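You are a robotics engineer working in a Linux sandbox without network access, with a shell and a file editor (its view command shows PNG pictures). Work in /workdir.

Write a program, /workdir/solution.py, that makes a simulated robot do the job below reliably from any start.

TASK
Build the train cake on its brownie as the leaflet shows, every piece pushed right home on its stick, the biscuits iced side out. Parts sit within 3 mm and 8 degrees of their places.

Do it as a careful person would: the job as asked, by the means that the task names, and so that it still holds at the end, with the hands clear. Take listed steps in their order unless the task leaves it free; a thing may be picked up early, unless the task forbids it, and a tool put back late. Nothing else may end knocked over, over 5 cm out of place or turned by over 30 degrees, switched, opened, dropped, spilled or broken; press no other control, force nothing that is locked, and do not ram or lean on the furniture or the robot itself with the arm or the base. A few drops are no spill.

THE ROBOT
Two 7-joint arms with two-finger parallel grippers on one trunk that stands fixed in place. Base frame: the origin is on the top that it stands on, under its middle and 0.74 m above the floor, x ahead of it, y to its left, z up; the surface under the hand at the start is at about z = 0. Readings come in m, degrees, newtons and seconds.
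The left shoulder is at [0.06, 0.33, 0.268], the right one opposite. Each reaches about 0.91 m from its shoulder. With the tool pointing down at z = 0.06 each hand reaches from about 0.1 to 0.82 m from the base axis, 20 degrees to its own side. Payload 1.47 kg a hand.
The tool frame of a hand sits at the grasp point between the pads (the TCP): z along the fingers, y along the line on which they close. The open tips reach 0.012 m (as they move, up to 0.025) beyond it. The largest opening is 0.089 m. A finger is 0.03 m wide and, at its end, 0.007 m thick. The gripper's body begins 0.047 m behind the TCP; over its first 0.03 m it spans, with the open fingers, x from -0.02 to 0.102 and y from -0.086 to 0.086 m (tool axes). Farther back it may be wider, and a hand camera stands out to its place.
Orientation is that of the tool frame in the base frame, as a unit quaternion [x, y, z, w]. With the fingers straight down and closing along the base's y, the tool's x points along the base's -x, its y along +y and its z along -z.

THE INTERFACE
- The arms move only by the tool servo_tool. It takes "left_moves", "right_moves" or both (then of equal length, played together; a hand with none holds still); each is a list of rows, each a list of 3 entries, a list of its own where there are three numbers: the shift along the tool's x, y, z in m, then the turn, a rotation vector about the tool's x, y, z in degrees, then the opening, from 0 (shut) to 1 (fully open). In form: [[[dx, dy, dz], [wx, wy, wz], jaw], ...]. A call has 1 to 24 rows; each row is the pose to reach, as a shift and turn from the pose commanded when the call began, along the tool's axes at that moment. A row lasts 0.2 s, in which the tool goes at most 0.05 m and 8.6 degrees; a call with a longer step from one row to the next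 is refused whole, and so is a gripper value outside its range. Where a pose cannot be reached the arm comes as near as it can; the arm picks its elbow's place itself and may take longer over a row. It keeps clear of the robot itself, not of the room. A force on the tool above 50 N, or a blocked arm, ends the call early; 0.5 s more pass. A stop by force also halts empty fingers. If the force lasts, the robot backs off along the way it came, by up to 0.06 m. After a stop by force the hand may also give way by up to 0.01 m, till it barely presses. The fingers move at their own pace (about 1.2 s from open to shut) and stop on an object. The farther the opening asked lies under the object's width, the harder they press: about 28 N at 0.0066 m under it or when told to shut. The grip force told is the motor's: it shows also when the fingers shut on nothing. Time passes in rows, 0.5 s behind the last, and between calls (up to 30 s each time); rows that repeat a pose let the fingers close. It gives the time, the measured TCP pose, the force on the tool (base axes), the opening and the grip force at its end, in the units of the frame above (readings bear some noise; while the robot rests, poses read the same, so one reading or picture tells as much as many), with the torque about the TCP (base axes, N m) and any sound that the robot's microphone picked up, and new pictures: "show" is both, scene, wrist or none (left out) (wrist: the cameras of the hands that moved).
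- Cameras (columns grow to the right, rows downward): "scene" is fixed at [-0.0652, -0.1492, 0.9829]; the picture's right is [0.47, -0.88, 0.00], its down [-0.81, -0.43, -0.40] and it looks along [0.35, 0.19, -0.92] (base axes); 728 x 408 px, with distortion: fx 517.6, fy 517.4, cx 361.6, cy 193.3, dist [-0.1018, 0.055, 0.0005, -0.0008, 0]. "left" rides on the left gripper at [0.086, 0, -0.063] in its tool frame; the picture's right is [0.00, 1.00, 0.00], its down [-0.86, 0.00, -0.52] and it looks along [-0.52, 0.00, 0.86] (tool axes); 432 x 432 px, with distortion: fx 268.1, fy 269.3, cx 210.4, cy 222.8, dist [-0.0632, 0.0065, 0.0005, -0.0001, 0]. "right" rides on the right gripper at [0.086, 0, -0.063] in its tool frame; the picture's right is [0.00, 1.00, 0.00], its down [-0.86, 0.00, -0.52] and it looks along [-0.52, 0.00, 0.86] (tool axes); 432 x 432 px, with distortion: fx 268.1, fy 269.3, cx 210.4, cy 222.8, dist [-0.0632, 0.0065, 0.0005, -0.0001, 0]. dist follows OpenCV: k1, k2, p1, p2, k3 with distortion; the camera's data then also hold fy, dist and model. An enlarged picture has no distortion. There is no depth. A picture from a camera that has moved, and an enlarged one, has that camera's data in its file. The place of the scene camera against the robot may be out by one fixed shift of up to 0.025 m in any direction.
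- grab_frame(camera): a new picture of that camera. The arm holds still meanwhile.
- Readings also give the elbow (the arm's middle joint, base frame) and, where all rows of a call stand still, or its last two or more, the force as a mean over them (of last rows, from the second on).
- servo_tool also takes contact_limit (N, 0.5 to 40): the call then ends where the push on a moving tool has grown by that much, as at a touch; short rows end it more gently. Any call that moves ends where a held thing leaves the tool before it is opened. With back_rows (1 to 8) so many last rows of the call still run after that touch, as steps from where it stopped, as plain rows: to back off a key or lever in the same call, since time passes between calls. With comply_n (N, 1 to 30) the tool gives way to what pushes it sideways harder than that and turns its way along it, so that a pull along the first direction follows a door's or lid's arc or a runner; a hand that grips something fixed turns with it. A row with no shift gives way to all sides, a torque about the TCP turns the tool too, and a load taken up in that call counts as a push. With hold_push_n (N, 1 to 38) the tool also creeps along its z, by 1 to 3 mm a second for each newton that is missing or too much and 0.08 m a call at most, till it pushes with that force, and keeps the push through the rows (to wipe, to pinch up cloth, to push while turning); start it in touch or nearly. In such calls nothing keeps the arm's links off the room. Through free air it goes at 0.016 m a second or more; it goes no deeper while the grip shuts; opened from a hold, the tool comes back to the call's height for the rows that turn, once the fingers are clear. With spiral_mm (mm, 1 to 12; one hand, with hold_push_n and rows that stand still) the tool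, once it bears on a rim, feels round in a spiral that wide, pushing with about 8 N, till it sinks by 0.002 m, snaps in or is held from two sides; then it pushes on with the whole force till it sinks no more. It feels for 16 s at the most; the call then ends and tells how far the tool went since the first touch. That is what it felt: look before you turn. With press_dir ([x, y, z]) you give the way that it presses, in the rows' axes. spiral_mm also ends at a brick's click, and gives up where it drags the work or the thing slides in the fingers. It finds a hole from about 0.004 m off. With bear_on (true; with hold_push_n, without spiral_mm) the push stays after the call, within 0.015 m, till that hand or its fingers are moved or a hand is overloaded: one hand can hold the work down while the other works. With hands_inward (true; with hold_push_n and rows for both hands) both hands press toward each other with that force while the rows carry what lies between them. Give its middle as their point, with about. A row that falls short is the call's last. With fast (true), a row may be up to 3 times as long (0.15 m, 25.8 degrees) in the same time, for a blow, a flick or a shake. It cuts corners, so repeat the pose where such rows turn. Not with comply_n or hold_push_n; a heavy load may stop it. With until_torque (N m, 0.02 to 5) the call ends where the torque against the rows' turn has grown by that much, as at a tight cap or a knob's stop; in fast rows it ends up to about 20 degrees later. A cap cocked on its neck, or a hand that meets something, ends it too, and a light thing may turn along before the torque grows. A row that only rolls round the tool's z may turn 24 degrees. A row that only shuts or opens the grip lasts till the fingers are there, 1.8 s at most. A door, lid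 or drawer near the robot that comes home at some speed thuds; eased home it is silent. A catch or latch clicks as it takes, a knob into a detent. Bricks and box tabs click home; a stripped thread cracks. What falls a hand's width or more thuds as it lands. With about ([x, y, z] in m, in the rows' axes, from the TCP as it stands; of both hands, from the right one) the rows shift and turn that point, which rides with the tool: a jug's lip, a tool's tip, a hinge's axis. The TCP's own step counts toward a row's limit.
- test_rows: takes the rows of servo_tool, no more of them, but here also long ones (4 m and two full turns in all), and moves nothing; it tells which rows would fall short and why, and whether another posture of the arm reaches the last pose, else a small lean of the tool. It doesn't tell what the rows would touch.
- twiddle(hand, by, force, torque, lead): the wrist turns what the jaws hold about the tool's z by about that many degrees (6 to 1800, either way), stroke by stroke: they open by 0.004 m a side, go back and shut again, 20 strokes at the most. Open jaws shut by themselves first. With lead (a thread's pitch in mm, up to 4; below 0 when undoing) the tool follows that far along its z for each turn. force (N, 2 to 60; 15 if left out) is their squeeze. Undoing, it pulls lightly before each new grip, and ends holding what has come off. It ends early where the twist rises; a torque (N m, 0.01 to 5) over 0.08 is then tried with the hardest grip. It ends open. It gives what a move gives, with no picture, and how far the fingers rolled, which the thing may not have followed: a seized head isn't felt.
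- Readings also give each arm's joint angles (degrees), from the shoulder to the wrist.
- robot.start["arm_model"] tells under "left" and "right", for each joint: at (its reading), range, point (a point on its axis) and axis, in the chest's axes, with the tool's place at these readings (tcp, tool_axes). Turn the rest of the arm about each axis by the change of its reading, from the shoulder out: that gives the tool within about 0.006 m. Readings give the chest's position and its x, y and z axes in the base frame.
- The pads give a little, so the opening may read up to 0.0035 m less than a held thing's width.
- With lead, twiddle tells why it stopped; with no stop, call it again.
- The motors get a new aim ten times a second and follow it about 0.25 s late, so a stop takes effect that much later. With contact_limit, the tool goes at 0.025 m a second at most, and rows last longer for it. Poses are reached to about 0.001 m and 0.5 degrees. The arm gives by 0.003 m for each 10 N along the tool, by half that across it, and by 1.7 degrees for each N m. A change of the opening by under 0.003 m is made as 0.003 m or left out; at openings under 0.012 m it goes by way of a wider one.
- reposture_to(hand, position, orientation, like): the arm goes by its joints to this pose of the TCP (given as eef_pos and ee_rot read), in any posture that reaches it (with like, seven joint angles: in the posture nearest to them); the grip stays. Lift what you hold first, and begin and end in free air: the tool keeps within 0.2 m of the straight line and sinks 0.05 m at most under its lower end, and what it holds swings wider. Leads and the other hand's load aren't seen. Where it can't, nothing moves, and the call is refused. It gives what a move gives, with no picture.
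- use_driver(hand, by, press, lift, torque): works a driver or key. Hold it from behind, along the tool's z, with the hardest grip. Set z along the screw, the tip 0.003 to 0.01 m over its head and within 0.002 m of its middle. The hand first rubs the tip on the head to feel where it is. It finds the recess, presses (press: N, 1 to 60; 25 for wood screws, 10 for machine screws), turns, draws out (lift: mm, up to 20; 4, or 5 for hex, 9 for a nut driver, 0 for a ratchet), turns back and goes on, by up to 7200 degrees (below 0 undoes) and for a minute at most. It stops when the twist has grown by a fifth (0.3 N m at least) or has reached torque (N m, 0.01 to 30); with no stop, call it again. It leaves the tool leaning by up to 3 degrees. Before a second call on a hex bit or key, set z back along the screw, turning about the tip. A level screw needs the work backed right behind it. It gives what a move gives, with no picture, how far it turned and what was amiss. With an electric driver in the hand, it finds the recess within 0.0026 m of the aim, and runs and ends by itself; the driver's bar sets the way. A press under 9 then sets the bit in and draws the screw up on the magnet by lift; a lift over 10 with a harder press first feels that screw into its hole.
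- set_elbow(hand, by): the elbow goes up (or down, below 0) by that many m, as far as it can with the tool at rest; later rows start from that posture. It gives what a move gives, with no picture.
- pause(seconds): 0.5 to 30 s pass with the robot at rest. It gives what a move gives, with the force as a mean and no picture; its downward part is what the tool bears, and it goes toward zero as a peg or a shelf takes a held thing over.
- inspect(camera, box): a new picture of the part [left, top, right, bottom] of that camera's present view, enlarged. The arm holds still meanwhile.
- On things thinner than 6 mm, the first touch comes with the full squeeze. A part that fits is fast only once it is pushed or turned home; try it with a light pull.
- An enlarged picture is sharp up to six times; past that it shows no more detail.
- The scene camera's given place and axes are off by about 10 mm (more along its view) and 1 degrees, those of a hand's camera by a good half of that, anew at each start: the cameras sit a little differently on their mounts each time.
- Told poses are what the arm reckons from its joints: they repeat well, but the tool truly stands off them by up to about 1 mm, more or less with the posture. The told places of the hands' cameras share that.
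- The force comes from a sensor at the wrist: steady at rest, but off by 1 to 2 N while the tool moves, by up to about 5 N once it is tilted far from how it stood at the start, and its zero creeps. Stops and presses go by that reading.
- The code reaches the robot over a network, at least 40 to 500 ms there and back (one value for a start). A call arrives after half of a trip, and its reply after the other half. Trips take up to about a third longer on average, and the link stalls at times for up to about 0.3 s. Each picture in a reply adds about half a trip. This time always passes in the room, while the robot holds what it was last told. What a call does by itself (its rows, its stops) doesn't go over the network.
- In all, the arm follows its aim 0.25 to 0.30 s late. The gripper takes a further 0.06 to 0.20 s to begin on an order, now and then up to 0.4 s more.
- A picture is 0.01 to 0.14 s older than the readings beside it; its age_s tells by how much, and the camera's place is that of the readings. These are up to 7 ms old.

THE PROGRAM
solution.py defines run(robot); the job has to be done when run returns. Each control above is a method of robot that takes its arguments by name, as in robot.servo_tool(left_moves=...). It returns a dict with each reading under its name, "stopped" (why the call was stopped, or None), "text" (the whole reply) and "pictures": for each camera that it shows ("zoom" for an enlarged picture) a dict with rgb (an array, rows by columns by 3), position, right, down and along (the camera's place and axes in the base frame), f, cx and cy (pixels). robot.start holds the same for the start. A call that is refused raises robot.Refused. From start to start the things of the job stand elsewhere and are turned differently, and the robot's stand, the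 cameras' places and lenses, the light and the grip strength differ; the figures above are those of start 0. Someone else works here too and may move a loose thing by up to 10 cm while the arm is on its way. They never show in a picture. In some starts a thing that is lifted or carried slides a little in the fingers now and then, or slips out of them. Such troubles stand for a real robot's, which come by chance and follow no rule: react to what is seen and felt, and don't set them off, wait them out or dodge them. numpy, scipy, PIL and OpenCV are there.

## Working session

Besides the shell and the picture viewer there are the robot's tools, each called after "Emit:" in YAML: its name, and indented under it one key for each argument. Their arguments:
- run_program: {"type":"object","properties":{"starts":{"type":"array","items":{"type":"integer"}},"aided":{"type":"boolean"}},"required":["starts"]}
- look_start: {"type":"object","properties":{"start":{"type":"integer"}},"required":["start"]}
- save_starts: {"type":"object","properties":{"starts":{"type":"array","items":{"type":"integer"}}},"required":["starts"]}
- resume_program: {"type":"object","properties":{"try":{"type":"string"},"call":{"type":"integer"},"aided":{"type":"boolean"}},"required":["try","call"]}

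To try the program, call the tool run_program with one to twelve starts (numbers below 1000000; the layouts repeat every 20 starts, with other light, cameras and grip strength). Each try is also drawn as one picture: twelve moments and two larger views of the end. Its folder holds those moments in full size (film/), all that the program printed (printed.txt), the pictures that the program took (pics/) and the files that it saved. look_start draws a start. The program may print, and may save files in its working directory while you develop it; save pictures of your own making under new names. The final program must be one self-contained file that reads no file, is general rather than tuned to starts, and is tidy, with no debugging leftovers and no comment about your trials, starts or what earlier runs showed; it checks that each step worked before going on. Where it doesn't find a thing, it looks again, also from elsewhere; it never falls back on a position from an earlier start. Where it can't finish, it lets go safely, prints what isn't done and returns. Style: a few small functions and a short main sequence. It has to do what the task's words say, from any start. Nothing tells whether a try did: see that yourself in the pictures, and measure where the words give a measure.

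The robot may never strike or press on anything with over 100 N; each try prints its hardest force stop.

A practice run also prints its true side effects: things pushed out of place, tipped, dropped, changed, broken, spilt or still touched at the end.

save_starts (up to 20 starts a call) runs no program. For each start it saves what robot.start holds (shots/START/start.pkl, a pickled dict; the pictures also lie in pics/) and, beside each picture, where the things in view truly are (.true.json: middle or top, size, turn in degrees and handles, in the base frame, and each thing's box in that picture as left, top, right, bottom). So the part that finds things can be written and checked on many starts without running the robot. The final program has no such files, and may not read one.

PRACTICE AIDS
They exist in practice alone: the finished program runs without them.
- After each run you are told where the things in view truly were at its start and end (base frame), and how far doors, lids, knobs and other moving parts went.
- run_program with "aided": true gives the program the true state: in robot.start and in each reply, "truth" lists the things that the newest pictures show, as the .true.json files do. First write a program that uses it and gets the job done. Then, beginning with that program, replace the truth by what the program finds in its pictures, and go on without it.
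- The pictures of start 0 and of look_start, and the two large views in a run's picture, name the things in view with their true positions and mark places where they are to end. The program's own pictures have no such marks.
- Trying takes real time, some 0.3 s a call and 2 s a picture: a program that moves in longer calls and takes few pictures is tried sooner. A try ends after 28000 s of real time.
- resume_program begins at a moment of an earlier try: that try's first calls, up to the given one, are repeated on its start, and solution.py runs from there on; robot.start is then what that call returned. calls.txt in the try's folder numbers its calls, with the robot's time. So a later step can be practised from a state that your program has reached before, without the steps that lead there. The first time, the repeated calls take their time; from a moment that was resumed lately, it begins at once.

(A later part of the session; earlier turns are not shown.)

View /workdir/v/d.png

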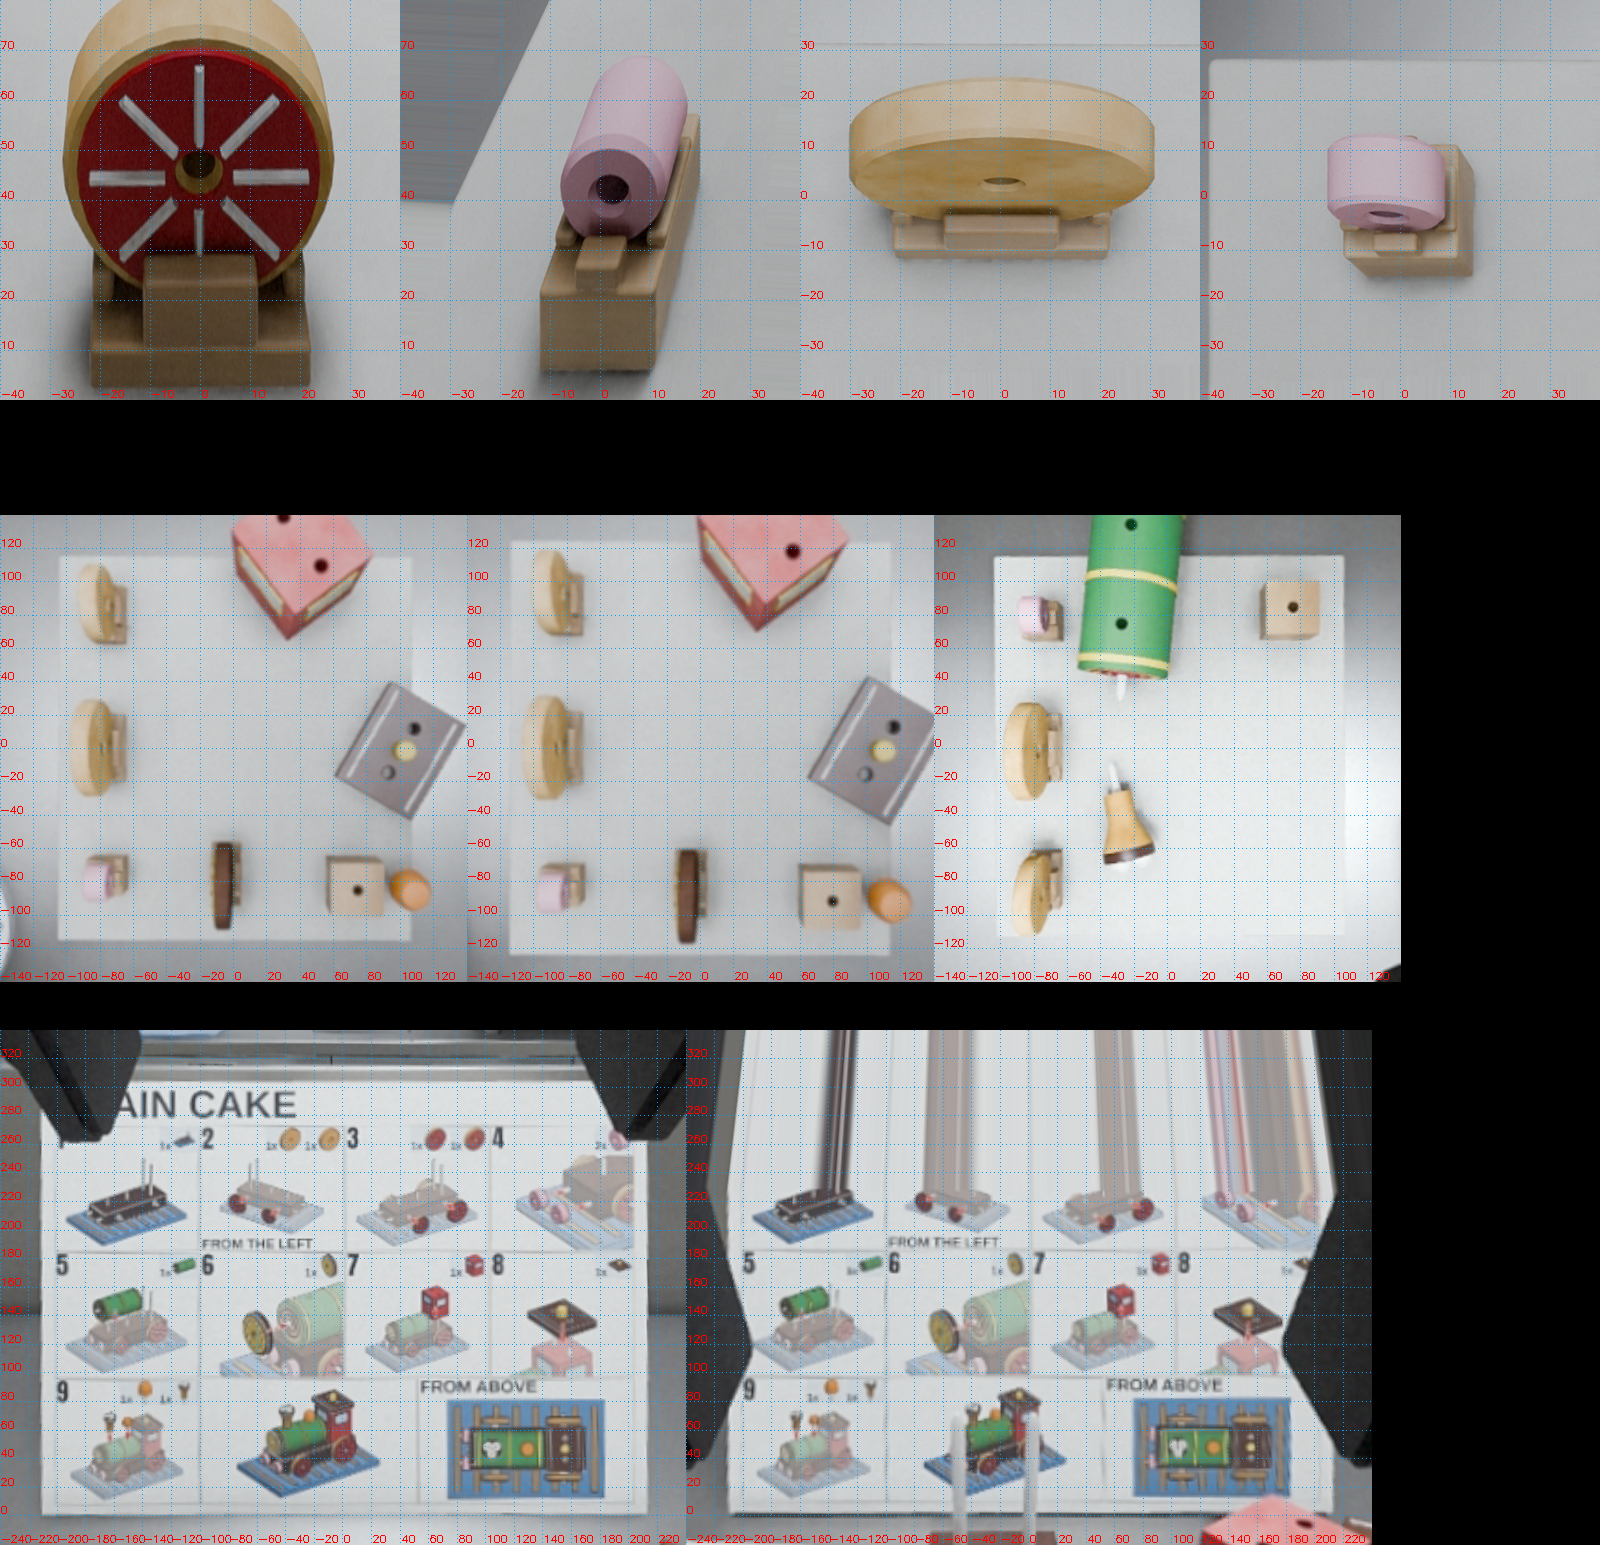

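```bash
cd /workdir && ls -la && cat geo.py
```

```text
total 112
drwxr-xr-x  7 agent agent  4096 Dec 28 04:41 .
drwxr-xr-x 22 root  root   4096 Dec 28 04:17 ..
-rw-r--r--  1 agent agent  1182 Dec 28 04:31 ch.pkl
-rw-r--r--  1 agent agent  1216 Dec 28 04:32 ch2.pkl
-rw-r--r--  1 agent agent   474 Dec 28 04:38 eyes.pkl
-rw-r--r--  1 agent agent  7173 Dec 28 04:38 geo.py
-rw-r--r--  1 agent agent  3401 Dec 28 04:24 lib0.py
-rw-r--r--  1 agent agent  4110 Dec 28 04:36 lib1.py
-rw-r--r--  1 agent agent   726 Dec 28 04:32 m2.py
-rw-r--r--  1 agent agent  1164 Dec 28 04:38 m3.py
-rw-r--r--  1 agent agent  4475 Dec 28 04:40 m4.py
-rw-r--r--  1 agent agent  2224 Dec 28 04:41 m5.py
-rw-r--r--  1 agent agent  4566 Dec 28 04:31 measure.py
-rw-r--r--  1 agent agent   584 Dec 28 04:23 mont.py
drwxr-xr-x  2 agent agent  4096 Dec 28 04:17 pics
drwxr-xr-x  8 agent agent  4096 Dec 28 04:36 runs
drwxr-xr-x 22 agent agent  4096 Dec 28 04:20 shots
-rw-r--r--  1 agent agent 12658 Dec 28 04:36 solution.py
drwxr-xr-x  3 agent agent  4096 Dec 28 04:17 start0
drwxr-xr-x  2 agent agent  4096 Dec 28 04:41 v
import numpy as np, cv2
from scipy.spatial.transform import Rotation as Rot
MM=0.001
EX,EY,EZ=np.eye(3)
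def unit(v):
    v=np.asarray(v,float); return v/np.maximum(np.linalg.norm(v,axis=-1,keepdims=True),1e-12)
def rot(axis,deg): return Rot.from_rotvec(unit(axis)*np.radians(deg)).as_matrix()
def pose(p=(0,0,0),R=np.eye(3)):
    T=np.eye(4);T[:3,:3]=R;T[:3,3]=p;return T
def inv(T): return pose(-T[:3,:3].T@T[:3,3],T[:3,:3].T)
def apply(T,P): return np.asarray(P)@T[:3,:3].T+T[:3,3]
def across(a):
    u=unit(np.cross(a,EZ if abs(a[2])<0.9 else EX));return u,np.cross(a,u)
def count(l,step): return max(2,int(l/step+0.637))
class Shape:
    def __init__(s,step=2.5):
        s.step=step*MM;s.boxes=[];s.cones=[];s.P=[];s.T=[];s.sil=[]
    def line(s,a,b):
        n=count(np.linalg.norm(b-a),s.step);t=(np.arange(n)[:,None]+.5)/n
        s.P.append(a+t*(b-a));s.T.append(np.tile(unit(b-a),(n,1)))
    def circle(s,c,axis,r):
        n=max(12,count(6.283*r,s.step));t=np.arange(n)[:,None]*6.2832/n;u,v=across(axis)
        s.P.append(c+r*(np.cos(t)*u+np.sin(t)*v));s.T.append(np.cos(t)*v-np.sin(t)*u)
    def box(s,lo,hi,paint,edges='all'):
        lo,hi=np.minimum(lo,hi)*MM,np.maximum(lo,hi)*MM
        s.boxes.append((lo,hi,paint))
        if not edges: return
        for k in range(3):
            i,j=(k+1)%3,(k+2)%3
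            if hi[k]-lo[k]<2*MM: continue
            for a in ([lo[i],hi[i]] if hi[i]-lo[i]>1.2*MM else [(lo[i]+hi[i])/2]):
                for b in ([lo[j],hi[j]] if hi[j]-lo[j]>1.2*MM else [(lo[j]+hi[j])/2]):
                    p,q=lo.copy(),hi.copy();p[i]=q[i]=a;p[j]=q[j]=b
                    if edges=='top' and p[2]<hi[2]-1e-6: continue
                    s.line(p,q)
    def lathe(s,origin,axis,profile,paint,rims=()):
        o,axis=np.array(origin,float)*MM,unit(axis)
        prof=np.array(profile,float)*MM
        for (h0,r0),(h1,r1) in zip(prof,prof[1:]):
            if h1>h0:
                s.cones.append((o+h0*axis,axis,h1-h0,r0,r1,paint))
        for k in rims: s.circle(o+prof[k][0]*axis,axis,prof[k][1])
    def outline(s,eye):
        P,T=list(s.P),list(s.T)
        for o,a,L,r0,r1,_ in s.cones:
            if L<1.4*MM: continue
            n=count(L,s.step);t=(np.arange(n)[:,None]+.5)/n
            e=eye-o;h=e@a;w=e-h*a;d=np.linalg.norm(w)
            c=np.clip((r0+(r1-r0)*h/L)/max(d,1e-9),-1,1);u=unit(w);v=np.cross(a,u)
            for sg in(1,-1):
                q=c*u+sg*np.sqrt(1-c*c)*v
                p0,p1=o+r0*q,o+L*a+r1*q
                P.append(p0+t*(p1-p0));T.append(np.tile(unit(p1-p0)*(abs(c)<.98),(n,1)))
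        return np.concatenate(P),np.concatenate(T)
    def cast(s,eye,D):
        best=np.full(len(D),np.inf);who=np.full(len(D),'',object)
        def take(t,ok,paint):
            ok=ok&(t>0)&(t<best);best[ok]=t[ok];who[ok]=paint
        with np.errstate(all='ignore'):
            for lo,hi,paint in s.boxes:
                a,b=(lo-eye)/D,(hi-eye)/D
                t0,t1=np.minimum(a,b).max(1),np.maximum(a,b).min(1)
                take(t0,t0<t1,paint)
            for o,a,L,r0,r1,paint in s.cones:
                e=eye-o;eh,dh=e@a,D@a;ew,dw=e-eh*a,D-dh[:,None]*a;k=(r1-r0)/L
                re=r0+k*eh
                A=(dw*dw).sum(1)-(k*dh)**2;B=dw@ew-re*k*dh;C=ew@ew-re*re
                root=np.sqrt(B*B-A*C)
                for t in((-B-root)/A,(-B+root)/A):
                    h=eh+t*dh;take(t,(h>=0)&(h<=L),paint)
                for h,r in((0,r0),(L,r1)):
                    t=(h-eh)/dh;take(t,((ew+t[:,None]*dw)**2).sum(1)<=r*r,paint)
        return best,who
class View:
    def __init__(s,pic):
        rgb=pic['rgb'];s.f=pic['f'];s.c=np.array([pic['cx'],pic['cy']])-.5
        if 'dist' in pic:
            K=lambda fy:np.array([[s.f,0,s.c[0]],[0,fy,s.c[1]],[0,0,1]])
            rgb=cv2.undistort(rgb,K(pic['fy']),np.array(pic['dist']),None,K(s.f))
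        s.rgb=rgb
        s.told=pose(pic['position'],Rot.from_matrix(np.array([pic['right'],pic['down'],pic['along']]).T).as_matrix())
        s.T=s.told
        s.tone=cv2.GaussianBlur(np.sqrt(rgb.astype(np.float32)+6)*16,(0,0),0.7)
    def project(s,P):
        X=apply(inv(s.T),P);return s.c+s.f*X[...,:2]/X[...,2:]
def sample(img,uv):
    return cv2.remap(img,uv[...,0].astype(np.float32),uv[...,1].astype(np.float32),cv2.INTER_LINEAR,borderMode=cv2.BORDER_REPLICATE)
def visible(shape,T,view,P,Tn,others=()):
    eye=apply(inv(T),view.T[:3,3]);d=np.linalg.norm(P-eye,axis=1)
    side=unit(np.cross(P-eye,Tn))*0.4*MM
    (ta,pa),(tb,pb)=[shape.cast(eye,unit(P+sg*side-eye)) for sg in(-1,1)]
    ok=(np.maximum(ta,tb)>d-1.2*MM)&(np.linalg.norm(np.cross(unit(P-eye),Tn),axis=1)>0.3)
    for sh,To in others:
        M=inv(To)@T;e=apply(M,eye)
        ok&=sh.cast(e,unit(apply(M,P)-e))[0]>d
    uv=view.project(apply(T,P))
    ok&=(uv>4).all(1)&(uv<np.array(view.rgb.shape[1::-1])-5).all(1)
    visible.paints=(pa[ok],pb[ok])
    return ok
PAINTS={ # hue, half width, saturation from-to, value from-to
 'white':(0,180,-1,.16,.3,9),'dark':(0,180,-1,9,-1,.33),'brown':(355,45,.05,9,-1,.68),'blue':(214,18,.25,9,.1,9),'tan':(33,12,.2,9,.15,9),
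 'green':(135,35,.25,9,.08,9),'yellow':(50,10,.35,9,.2,9),'red':(358,12,.3,9,.12,9),'pink':(330,18,.12,.6,.25,9),'orange':(24,10,.4,9,.25,9),'glass':(205,25,.08,.45,.25,9)}
def soft(x): return np.clip(x+.5,0,1)
def member(hsv,paint):
    h0,hw,s0,s1,v0,v1=PAINTS[paint];h,s,v=hsv[...,0],hsv[...,1],hsv[...,2]
    return soft((hw+5*(hw==180)-np.abs((h-h0+180)%360-180))/8)*soft((s-s0)/.1)*soft((s1-s)/.1)*soft((v-v0)/.1)*soft((v1-v)/.1)
def match(view,W,Tw,reach):
    pa,pb=visible.paints
    uv=view.project(W);t=unit(view.project(W+1e-4*Tw)-uv);n=t[:,::-1]*[-1,1]
    px=view.f/np.linalg.norm(W-view.T[:3,3],axis=1)
    R=max(2.,reach*np.median(px));s=np.arange(-int(2*R)-6,int(2*R)+7)*.5
    prof=sum(sample(view.tone,uv[:,None]+s[None,:,None]*n[:,None]+k*t[:,None]) for k in(-1.5,0,1.5))/3
    hsv=cv2.cvtColor(np.maximum((prof/16)**2-6,.5)/255,cv2.COLOR_RGB2HSV)
    agree=np.zeros((len(uv),len(s)-8))
    for paint in set(pa)|set(pb):
        if not paint: continue
        i=(pa==paint)|(pb==paint);m=member(hsv[i],paint);lo,hi=m[:,:-8],m[:,8:]
        A,B=(pa==paint)[i,None],(pb==paint)[i,None]
        agree[i]+=np.where(A&B,.3*lo*hi,np.where(A,lo-hi,hi-lo))
    agree=np.clip(agree,-.12,1)+.15
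    g=np.linalg.norm(prof[:,2:]-prof[:,:-2],axis=2)[:,2:-2];s=s[3:-3]
    peak=(g[:,1:-1]>=g[:,:-2])&(g[:,1:-1]>g[:,2:])
    sc=np.minimum(g[:,1:-1],25)*agree*peak*np.exp(-.5*(s[1:-1]/R*1.1)**2)
    k=sc.argmax(1)+1;i=np.arange(len(k));a,b,c=g[i,k-1],g[i,k],g[i,k+1]
    off=s[k]+.25*(a-c)/np.minimum(a-2*b+c,-1e-6)
    w=np.clip((b-2)/8,0,1)*(sc.max(1)>0)*agree[i,k-1]
    return uv+np.where(w>0,off,0)[:,None]*n,n,w,px
def twist(x): return pose(x[:3],Rot.from_rotvec(x[3:]).as_matrix())
def overlay(view,items,scale=2,others=()):
    im=cv2.resize(view.rgb,None,fx=scale,fy=scale,interpolation=cv2.INTER_CUBIC)
    for shape,T in items:
        P,Tn=shape.outline(apply(inv(T),view.T[:3,3]));ok=visible(shape,T,view,P,Tn,others)
        for u,v in (view.project(apply(T,P[ok]))+.5)*scale-.5: cv2.circle(im,(int(u*16),int(v*16)),18,(0,255,255),-1,cv2.LINE_AA,4)
    return im
```

```bash
cd /workdir && cat lib1.py && cat measure.py && cat m4.py && cat mont.py
```

```text
import pickle
DOWN=np.diag([-1.,1,-1]);OUT=np.diag([1.,-1,-1])
MOUNT=pose([0.0864,0,-0.0633],np.array([[0,-0.8562,-0.5166],[1,0,0],[0,-0.5166,0.8562]]))
MOUNT[:3,:3]=Rot.from_matrix(MOUNT[:3,:3]).as_matrix()
def angle(A,B): return np.degrees(Rot.from_matrix(A[:3,:3].T@B[:3,:3]).magnitude())
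def shift(v): return pose(v)
def hand_rot(az,tilt=0): return rot(EZ,az)@rot(EY,tilt)@OUT
def view_pose(target,az,tilt,dist,off=0):
    R=hand_rot(az,tilt);a=R@MOUNT[:3,:3]@rot(EX,off)@EZ
    return pose(np.array(target)-a*dist-R@MOUNT[:3,3],R)
def between(A,B,step=.045,turn=8.):
    rv=Rot.from_matrix(A[:3,:3].T@B[:3,:3]).as_rotvec()
    n=int(max(1,np.ceil(np.linalg.norm(B[:3,3]-A[:3,3])/step),np.ceil(angle(A,B)/turn)))
    return [pose(A[:3,3]+(B[:3,3]-A[:3,3])*i/n,A[:3,:3]@Rot.from_rotvec(rv*i/n).as_matrix()) for i in range(1,n+1)]
class Arm:
    def __init__(s,robot,side):
        s.robot,s.side=robot,side;s.read=robot.start;s.jaw=1.
        s.base=np.array(robot.start['arm_model'][side]['point'][0])*[1,1,0];s.shots=[]
    @property
    def T(s): return pose(s.read[s.side+'_eef_pos'],Rot.from_quat(s.read[s.side+'_ee_rot']).as_matrix())
    def get(s,k): return np.array(s.read[s.side+'_'+k])
    def polar(s,T):
        d=T[:3,3]-s.base;th=np.arctan2(d[1],d[0]);R=rot(EZ,-np.degrees(th))@T[:3,:3]
        ax=np.cross(-EZ,R[:,2]);sw=unit(ax)*np.arccos(np.clip(-R[2,2],-1,1))
        x=Rot.from_rotvec(-sw).apply(R[:,0])
        return np.array([np.hypot(*d[:2]),th,d[2],sw[0],sw[1],np.arctan2(x[1],x[0])])
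    def unpolar(s,q):
        Z=rot(EZ,np.degrees(q[1]))
        return pose(s.base+Z@[q[0],0,q[2]],Z@Rot.from_rotvec([q[3],q[4],0]).as_matrix()@rot(EZ,np.degrees(q[5]))@OUT)
    def arc(s,A,B,step=.045,turn=8.):
        a,b=s.polar(A),s.polar(B);n=1
        while True:
            w=[s.unpolar(a+(b-a)*i/n) for i in range(n+1)]
            k=max(max(np.linalg.norm(p[:3,3]-q[:3,3])/step,angle(p,q)/turn) for p,q in zip(w,w[1:]))
            if k<=1: return w[1:]
            n=int(n*k)+1
    def rows(s,origin,way,jaw=None):
        M=[inv(origin)@T for T in way]
        return [[m[:3,3].tolist(),Rot.from_matrix(m[:3,:3]).as_rotvec(degrees=True).tolist(),s.jaw if jaw is None else jaw] for m in M]
    def follow(s,way,**kw):
        origin=s.T
        for k in range(0,len(way),24):
            part=way[k:k+24]
            s.read=s.robot.servo_tool(**{s.side+'_moves':s.rows(origin,part)},**kw);origin=part[-1]
            if s.read['stopped']: print(s.side,'stopped:',s.read['stopped']);return False
            if np.linalg.norm(s.T[:3,3]-origin[:3,3])>.012 and 'hold_push_n' not in kw: print(s.side,'short',s.T[:3,3],origin[:3,3],s.get('joint angles'),s.read['text'][-300:]);return False
        return True
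    def swing(s,T): return s.follow(s.arc(s.T,T))
    def line(s,T,step=.03,**kw): return s.follow(between(s.T,T,step),**kw)
    def travel(s,T,z=.24):
        A=s.T.copy();A[2,3]=max(A[2,3],z);B=T.copy();B[2,3]=max(B[2,3],z)
        return s.follow(between(s.T,A)+s.arc(A,B)+between(B,T))
    def grip(s,w):
        s.jaw=float(np.clip(w/.0888,0,1));s.follow([s.T]);return s.get('opening'),s.get('grasp_force')
    def test(s,way):
        return s.robot.test_rows(**{s.side+'_moves':s.rows(s.T,way)})['text']
    def park(s): s.travel(s.unpolar(np.array([.36,np.radians(65)*np.sign(s.base[1]),.3,0,0,s.polar(s.T)[5]*.3])))
    def rest(s,t=.5): s.read=s.robot.pause(seconds=t)
    def snap(s,tag,target=None,half=None):
        if target is None: pic=s.robot.grab_frame(camera=s.side)['pictures'][s.side]
        else:
            c=apply(inv(s.T@MOUNT),target)
            u=210.4+268*c[0]/c[2];v=222.8+269*c[1]/c[2];w=np.clip(268*half/c[2],36,216)
            u=np.clip(u,w,432-w);v=np.clip(v,w,432-w)
            pic=s.robot.inspect(camera=s.side,box=[int(max(0,u-w)),int(max(0,v-w)),int(min(432,u+w)),int(min(432,v+w))])['pictures']['zoom']
        s.shots.append(dict(tag=tag,hand=s.side,pic=pic,last={k:v for k,v in s.read.items() if k not in('pictures','text')}))
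        return pic
def save(*arms): pickle.dump([x for a in arms for x in a.shots],open('shots.pkl','wb'))
from geo import *
import pickle
from mont import mont
np.set_printoptions(precision=2,suppress=True,linewidth=200)
def fit_params(make,par,T,views,free,eye,fit_eye=False,per_view=False,reaches=(4,3,2,1.5,1,1,.7,.5,.5),dofs=(0,1,5),groups=None,Ts=None):
    """par dict in mm; T object pose; eye: camera delta; groups: index of per-view correction"""
    groups=groups if groups is not None else list(range(len(views)))
    ng=max(groups)+1
    Ts=Ts if Ts is not None else [np.eye(4) for _ in range(ng)]
    for reach in reaches:
        sh=make(par);blocks=[];n=len(free);N=n+12+6*ng
        H=np.zeros((N,N));gv=np.zeros(N);allr=[]
        shs=[make({**par,k:par[k]+1e-3}) for k in free]
        for v,gi in zip(views,groups):
            v.T=v.told@eye@Ts[gi]
            e=apply(inv(T),v.T[:3,3]);P,Tn=sh.outline(e);ok=visible(sh,T,v,P,Tn)
            if ok.sum()<5: continue
            W=apply(T,P[ok]);tgt,nr,w,px=match(v,W,Tn[ok]@T[:3,:3].T,reach*MM)
            res=lambda W:((v.project(W)-tgt)*nr).sum(1)/px/MM
            r=res(W);J=np.zeros((len(r),N))
            for i,s2 in enumerate(shs):
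                P2=s2.outline(e)[0]
                if len(P2)==len(P): J[:,i]=(res(apply(T,P2[ok]))-r)/1e-3
            for i in range(6):
                d=np.zeros(6);d[i]=1e-6
                J[:,n+i]=(res(apply(T@twist(d),P[ok]))-r)/1e-6*1e-3
                J[:,n+6+i]=J[:,n+12+6*gi+i]=(res(apply(v.T@twist(-d)@inv(v.T),W))-r)/1e-6*1e-3
            w=w/(1+(r/(reach*.4))**2)**2
            H+=J.T@(J*w[:,None]);gv+=J.T@(w*r);allr.append(np.abs(r[w>0]))
        pr=np.r_[np.full(n,.05),[1e-3 if i in dofs else 1e9 for i in range(6)],np.full(6,1e-3 if fit_eye else 1e9),np.full(6*ng,1e9 if not per_view else 1.)]
        if per_view:
            pr[n+12:]*=np.tile([1,1,1,.3,.3,.3],ng)
            gv[n+12:]+=pr[n+12:]*np.concatenate([np.r_[t[:3,3],Rot.from_matrix(t[:3,:3]).as_rotvec()]*1e3 for t in Ts])
        x=-np.linalg.solve(H+np.diag(pr),gv)
        for i,k in enumerate(free): par[k]+=x[i]
        T=T@twist(x[n:n+6]*1e-3);eye=eye@twist(x[n+6:n+12]*1e-3)
        Ts=[t@twist(x[n+12+6*i:n+18+6*i]*1e-3) for i,t in enumerate(Ts)]
    for v,gi in zip(views,groups): v.T=v.told@eye@Ts[gi]
    print('median res mm',np.median(np.concatenate(allr)).round(3),'pos',T[:3,3]*1e3,'eul',Rot.from_matrix(T[:3,:3]).as_euler('xyz',degrees=True),'eye',eye[:3,3]*1e3,Rot.from_matrix(eye[:3,:3]).as_rotvec(degrees=True))
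    if free: print({k:round(float(v),2) for k,v in par.items()})
    return T,eye,Ts
def stick(s,o,a,L,p,rims=(2,)):
    s.lathe(o,a,[(0,p['r']),(L-p['tl'],p['r']),(L,p['tr'])],'white',rims)
def chassis(p):
    s=Shape(3)
    s.box([-p['bl'],-p['bw'],0],[p['bl'],p['bw'],p['bt']],'blue','top')
    for k in range(8):
        x=p['s0']+(k-3.5)*p['sp'];s.box([x-p['sw'],-p['sl'],p['bt']-.2],[x+p['sw'],p['sl'],p['bt']+.4],'tan')
    s.box([p['x0'],-p['w'],p['z0']],[p['x1'],p['w'],p['z1']],'brown')
    for sg in(1,-1):
        for x,z in((p['fx'],p['fz']),(p['rx'],p['rz'])):
            s.lathe([x,sg*p['w'],z],sg*EY,[(0,p['spr']),(p['spl']-p['w'],p['spr'])],'white',(0,1))
            stick(s,[x,sg*p['spl'],z],sg*EY,p['al']-p['spl'],p)
        stick(s,[p['x1'],sg*p['by'],p['bz']],EX,p['bx']-p['x1'],p)
        stick(s,[p['cx'],sg*p['cy'],p['z1']],EZ,p['cz']-p['z1'],p)
    for x in(p['k1'],p['k2']): stick(s,[x,0,p['z1']],EZ,p['kz']-p['z1'],p)
    return s
def groups_of(S):
    g=[];last=None
    for s in S:
        p=s['pic']['position']
        g.append(0 if last is None else g[-1]+(np.linalg.norm(p-last)>.002));last=p
    return [int(x) for x in g]
if __name__=='__main__':
    S=[s for s in pickle.load(open('runs/004_start0/shots.pkl','rb')) if s['tag'][-1] in 'zfr']
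    V=[View(s['pic']) for s in S]
    par=dict(bl=120,bw=75,bt=10,s0=0,sp=30,sw=5,sl=65,x0=-97,x1=90,w=35,z0=20,z1=52,fx=50,fz=33,rx=-62,rz=39,spr=7,spl=39,al=59,r=3,tl=5,tr=1,by=22,bz=33,bx=112,cx=-64,cy=17,cz=137,k1=56,k2=0,kz=74)
    T=pose([.253,.019,0],rot(EZ,181));eye=np.eye(4)
    T,eye,Ts=fit_params(chassis,par,T,V,[],eye,True,reaches=(8,8,6,5,4,3),groups=groups_of(S))
    T,eye,Ts=fit_params(chassis,par,T,V,[k for k in par if k not in('bl','bw')],eye,True,reaches=(4,3,3,2,2,1.5,1),groups=groups_of(S))
    T,eye,Ts=fit_params(chassis,par,T,V,[k for k in par if k not in('bl',)],eye,True,True,reaches=(1.5,1,1,.7,.5),groups=groups_of(S))
    for t in Ts: print(t[:3,3]*1e3,Rot.from_matrix(t[:3,:3]).as_rotvec(degrees=True))
    mont([overlay(V[i],[(chassis(par),T)]) for i in(0,9,11,19)],'v/a.png',2)
    pickle.dump((par,T,eye),open('ch.pkl','wb'))
from measure import *
import sys
eyeL,eyeR=pickle.load(open('eyes.pkl','rb'))
S=pickle.load(open('runs/005_start0/shots.pkl','rb'))+pickle.load(open('runs/007_start0/shots.pkl','rb'))
def views(k):
    out=[];last=None
    for s in S:
        if s['tag'].startswith(k) and s['tag'][len(k)] in '-0123456789':
            if last is not None and np.linalg.norm(last-s['pic']['position'])<.005: continue
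            last=s['pic']['position'];v=View(s['pic']);v.told=v.told@(eyeL if s['hand']=='left' else eyeR);v.T=v.told;out.append(v)
    return out
def disc(body,ice):
    def make(p):
        s=Shape(2);R,h,c=p['R'],p['h'],p['c']
        s.lathe([0,0,0],EZ,[(-h,R-c),(-h+c,R),(h-c,R),(h,R-c)],body,(0,1,2,3))
        if ice:
            s.lathe([0,0,h],EZ,[(0,p['ri']),(p['hi'],p['ri'])],ice,(1,))
            s.lathe([0,0,h+p['hi']],EZ,[(0,p['rj']),(.05,p['rj'])],'dark' if body=='brown' else body,(1,))
        else: s.lathe([0,0,h],EZ,[(0,p['rh']),(.05,p['rh'])],'dark',(1,))
        s.lathe([0,0,-h],-EZ,[(0,p['rh']),(.05,p['rh'])],'dark',(1,))
        return s
    return make
def cab(p):
    s=Shape(2.5);s.box([-p['a'],-p['b'],0],[p['a'],p['b'],p['h']],'red')
    for sg in(1,-1):
        s.lathe([p['hx'],sg*p['hy'],p['h']],EZ,[(0,p['rh']),(.05,p['rh'])],'dark',(1,))
        for e,paint,g in((0,'yellow',1),(p['fr'],'glass',1.05)):
            s.box([sg*p['a'],-p['wb']+e,p['z2']+e],[sg*(p['a']+g),p['wb']-e,p['z3']-e],paint)
            s.box([-p['wa']+e,sg*p['b'],p['z0']+e],[p['wa']-e,sg*(p['b']+g),p['z1']-e],paint)
    return s
def roof(p):
    s=Shape(2);s.box([-p['a'],-p['b'],0],[p['a'],p['b'],p['h']],'brown')
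    s.lathe([p['kx'],0,p['h']],EZ,[(0,p['kr']),(p['kh']-p['h']-2,p['kr']),(p['kh']-p['h'],p['kr']-1.5)],'yellow',(0,2))
    for sg in(1,-1):
        s.lathe([p['hx'],sg*p['hy'],p['h']],EZ,[(0,p['rh']),(.05,p['rh'])],'dark',(1,))
        s.box([sg*p['lx']-p['lw'],-p['ly'],p['h']],[sg*p['lx']+p['lw'],p['ly'],p['h']+1],'white')
    return s
def gum(p):
    s=Shape(1.5);s.lathe([0,0,0],EZ,[(0,p['r0']),(p['h1'],p['r1']),(p['h2'],p['r2']),(p['h3'],p['r3'])],'orange',(0,3))
    stick(s,[0,0,0],-EZ,p['L'],dict(r=3,tl=4.2,tr=1.2));return s
def funnel(p):
    s=Shape(1.5);s.lathe([0,0,0],EZ,[(0,p['r0']),(p['h1'],p['r1']),(p['h2'],p['r2'])],'tan',(0,))
    s.lathe([0,0,0],EZ,[(p['h2'],p['r3']),(p['h3'],p['r3'])],'brown',(0,1))
    s.cones.append((EZ*p['h3']*MM,EZ,7*MM,12*MM,10*MM,'white'))
    stick(s,[0,0,0],-EZ,p['L'],dict(r=3,tl=4.2,tr=1.2));return s
def boiler(p):
    s=Shape(2.5);s.lathe([0,0,0],EX,[(-p['l'],p['R']),(p['l'],p['R'])],'green',(0,1))
    for x in(-p['bx'],p['b0'],p['bx']): s.lathe([x,0,0],EX,[(-p['bw'],p['Rb']),(p['bw'],p['Rb'])],'yellow',(0,1))
    for sg in(1,-1): s.lathe([sg*p['l'],0,0],sg*EX,[(0,p['re']),(.3,p['re'])],'tan',(1,))
    for x in(p['h1'],p['h2']): s.lathe([x,0,p['R']-.3],EZ,[(0,p['rh']),(.35,p['rh'])],'dark',(1,))
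    stick(s,[p['l'],0,p['sz']],EX,p['L'],dict(r=3,tl=4.2,tr=1.2));return s
up=lambda yaw:rot(EZ,yaw-90)@rot(EY,90)
J={'large':(disc('tan','red'),dict(R=28,h=5,c=1.2,ri=24.5,hi=.7,rj=4.5,rh=3.3),pose([.191,-.218,.043],up(-92)),(0,1,2,3,4)),
'small':(disc('tan','red'),dict(R=22,h=5,c=1.2,ri=18.5,hi=.7,rj=4.5,rh=3.3),pose([.194,-.133,.037],up(-92)),(0,1,2,3,4)),
'choc':(disc('brown','yellow'),dict(R=25,h=4.5,c=1.2,ri=21.8,hi=.7,rj=4.5,rh=3.3),pose([.263,-.301,.040],up(-92)),(0,1,2,3,4)),
'ring':(disc('pink',None),dict(R=10.5,h=6.5,c=1,rh=3.5),pose([.188,-.298,.035],up(-92)),(0,1,2,3,4)),
'cab':(cab,dict(a=25,b=27,h=68,hx=0,hy=16,rh=3.5,wa=17,wb=19,z0=36,z1=59,z2=40,z3=62,fr=2),pose([.312,-.115,.008],rot(EZ,35)),(0,1,5)),
'roof':(roof,dict(a=28,b=35,h=9,kx=0,kr=6,kh=22,hx=0,hy=16,rh=3.8,lx=21,lw=1,ly=31),pose([.376,-.226,.008],rot(EZ,-32)),(0,1,5)),
'gum':(gum,dict(r0=11.5,h1=10,r1=11,h2=15.5,r2=9,h3=18,r3=6.5,L=20),pose([.373,-.3085,.028]),(0,1,2)),
'funnel':(funnel,dict(r0=9,h1=18,r1=9,h2=34,r2=16,r3=16.2,h3=40,L=20),pose([.2565,.2405,.016],rot(EZ,-79)@rot(EY,78)),(0,1,2,3,4)),
'boiler':(boiler,dict(l=52,R=26,bx=46,b0=0,bw=2,Rb=26.6,re=22,h1=27,h2=-27,rh=3.5,sz=0,L=16),pose([.2775,.363,.0325],rot(EZ,-100)),range(6))}
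ims=[]
for k in sys.argv[1:]:
    make,par,T,dofs=J[k];V=views(k);print(k,len(V))
    T,_,_=fit_params(make,par,T,V,[],np.eye(4),reaches=(4,3,2,1.5,1),dofs=dofs)
    T,_,Ts=fit_params(make,par,T,V,list(par),np.eye(4),False,True,reaches=(1.2,1,.7,.5,.4,.4),dofs=dofs)
    ims+=[overlay(V[i],[(make(par),T)],1) for i in(0,1,-3,-2)]
mont(ims,'v/a.png',4)
import sys,glob
from PIL import Image
def mont(files,out,cols=4,size=None,rot=False):
    ims=[Image.open(f).convert('RGB') if isinstance(f,str) else Image.fromarray(f) for f in files]
    if size: ims=[i.resize((size,int(size*i.height/i.width))) for i in ims]
    w=max(i.width for i in ims);h=max(i.height for i in ims)
    W=Image.new('RGB',(w*min(cols,len(ims)),h*((len(ims)+cols-1)//cols)))
    for k,i in enumerate(ims): W.paste(i,((k%cols)*w,(k//cols)*h))
    (W.rotate(180) if rot else W).save(out)
if __name__=='__main__':
    mont(sys.argv[3:],sys.argv[1],int(sys.argv[2]))
```

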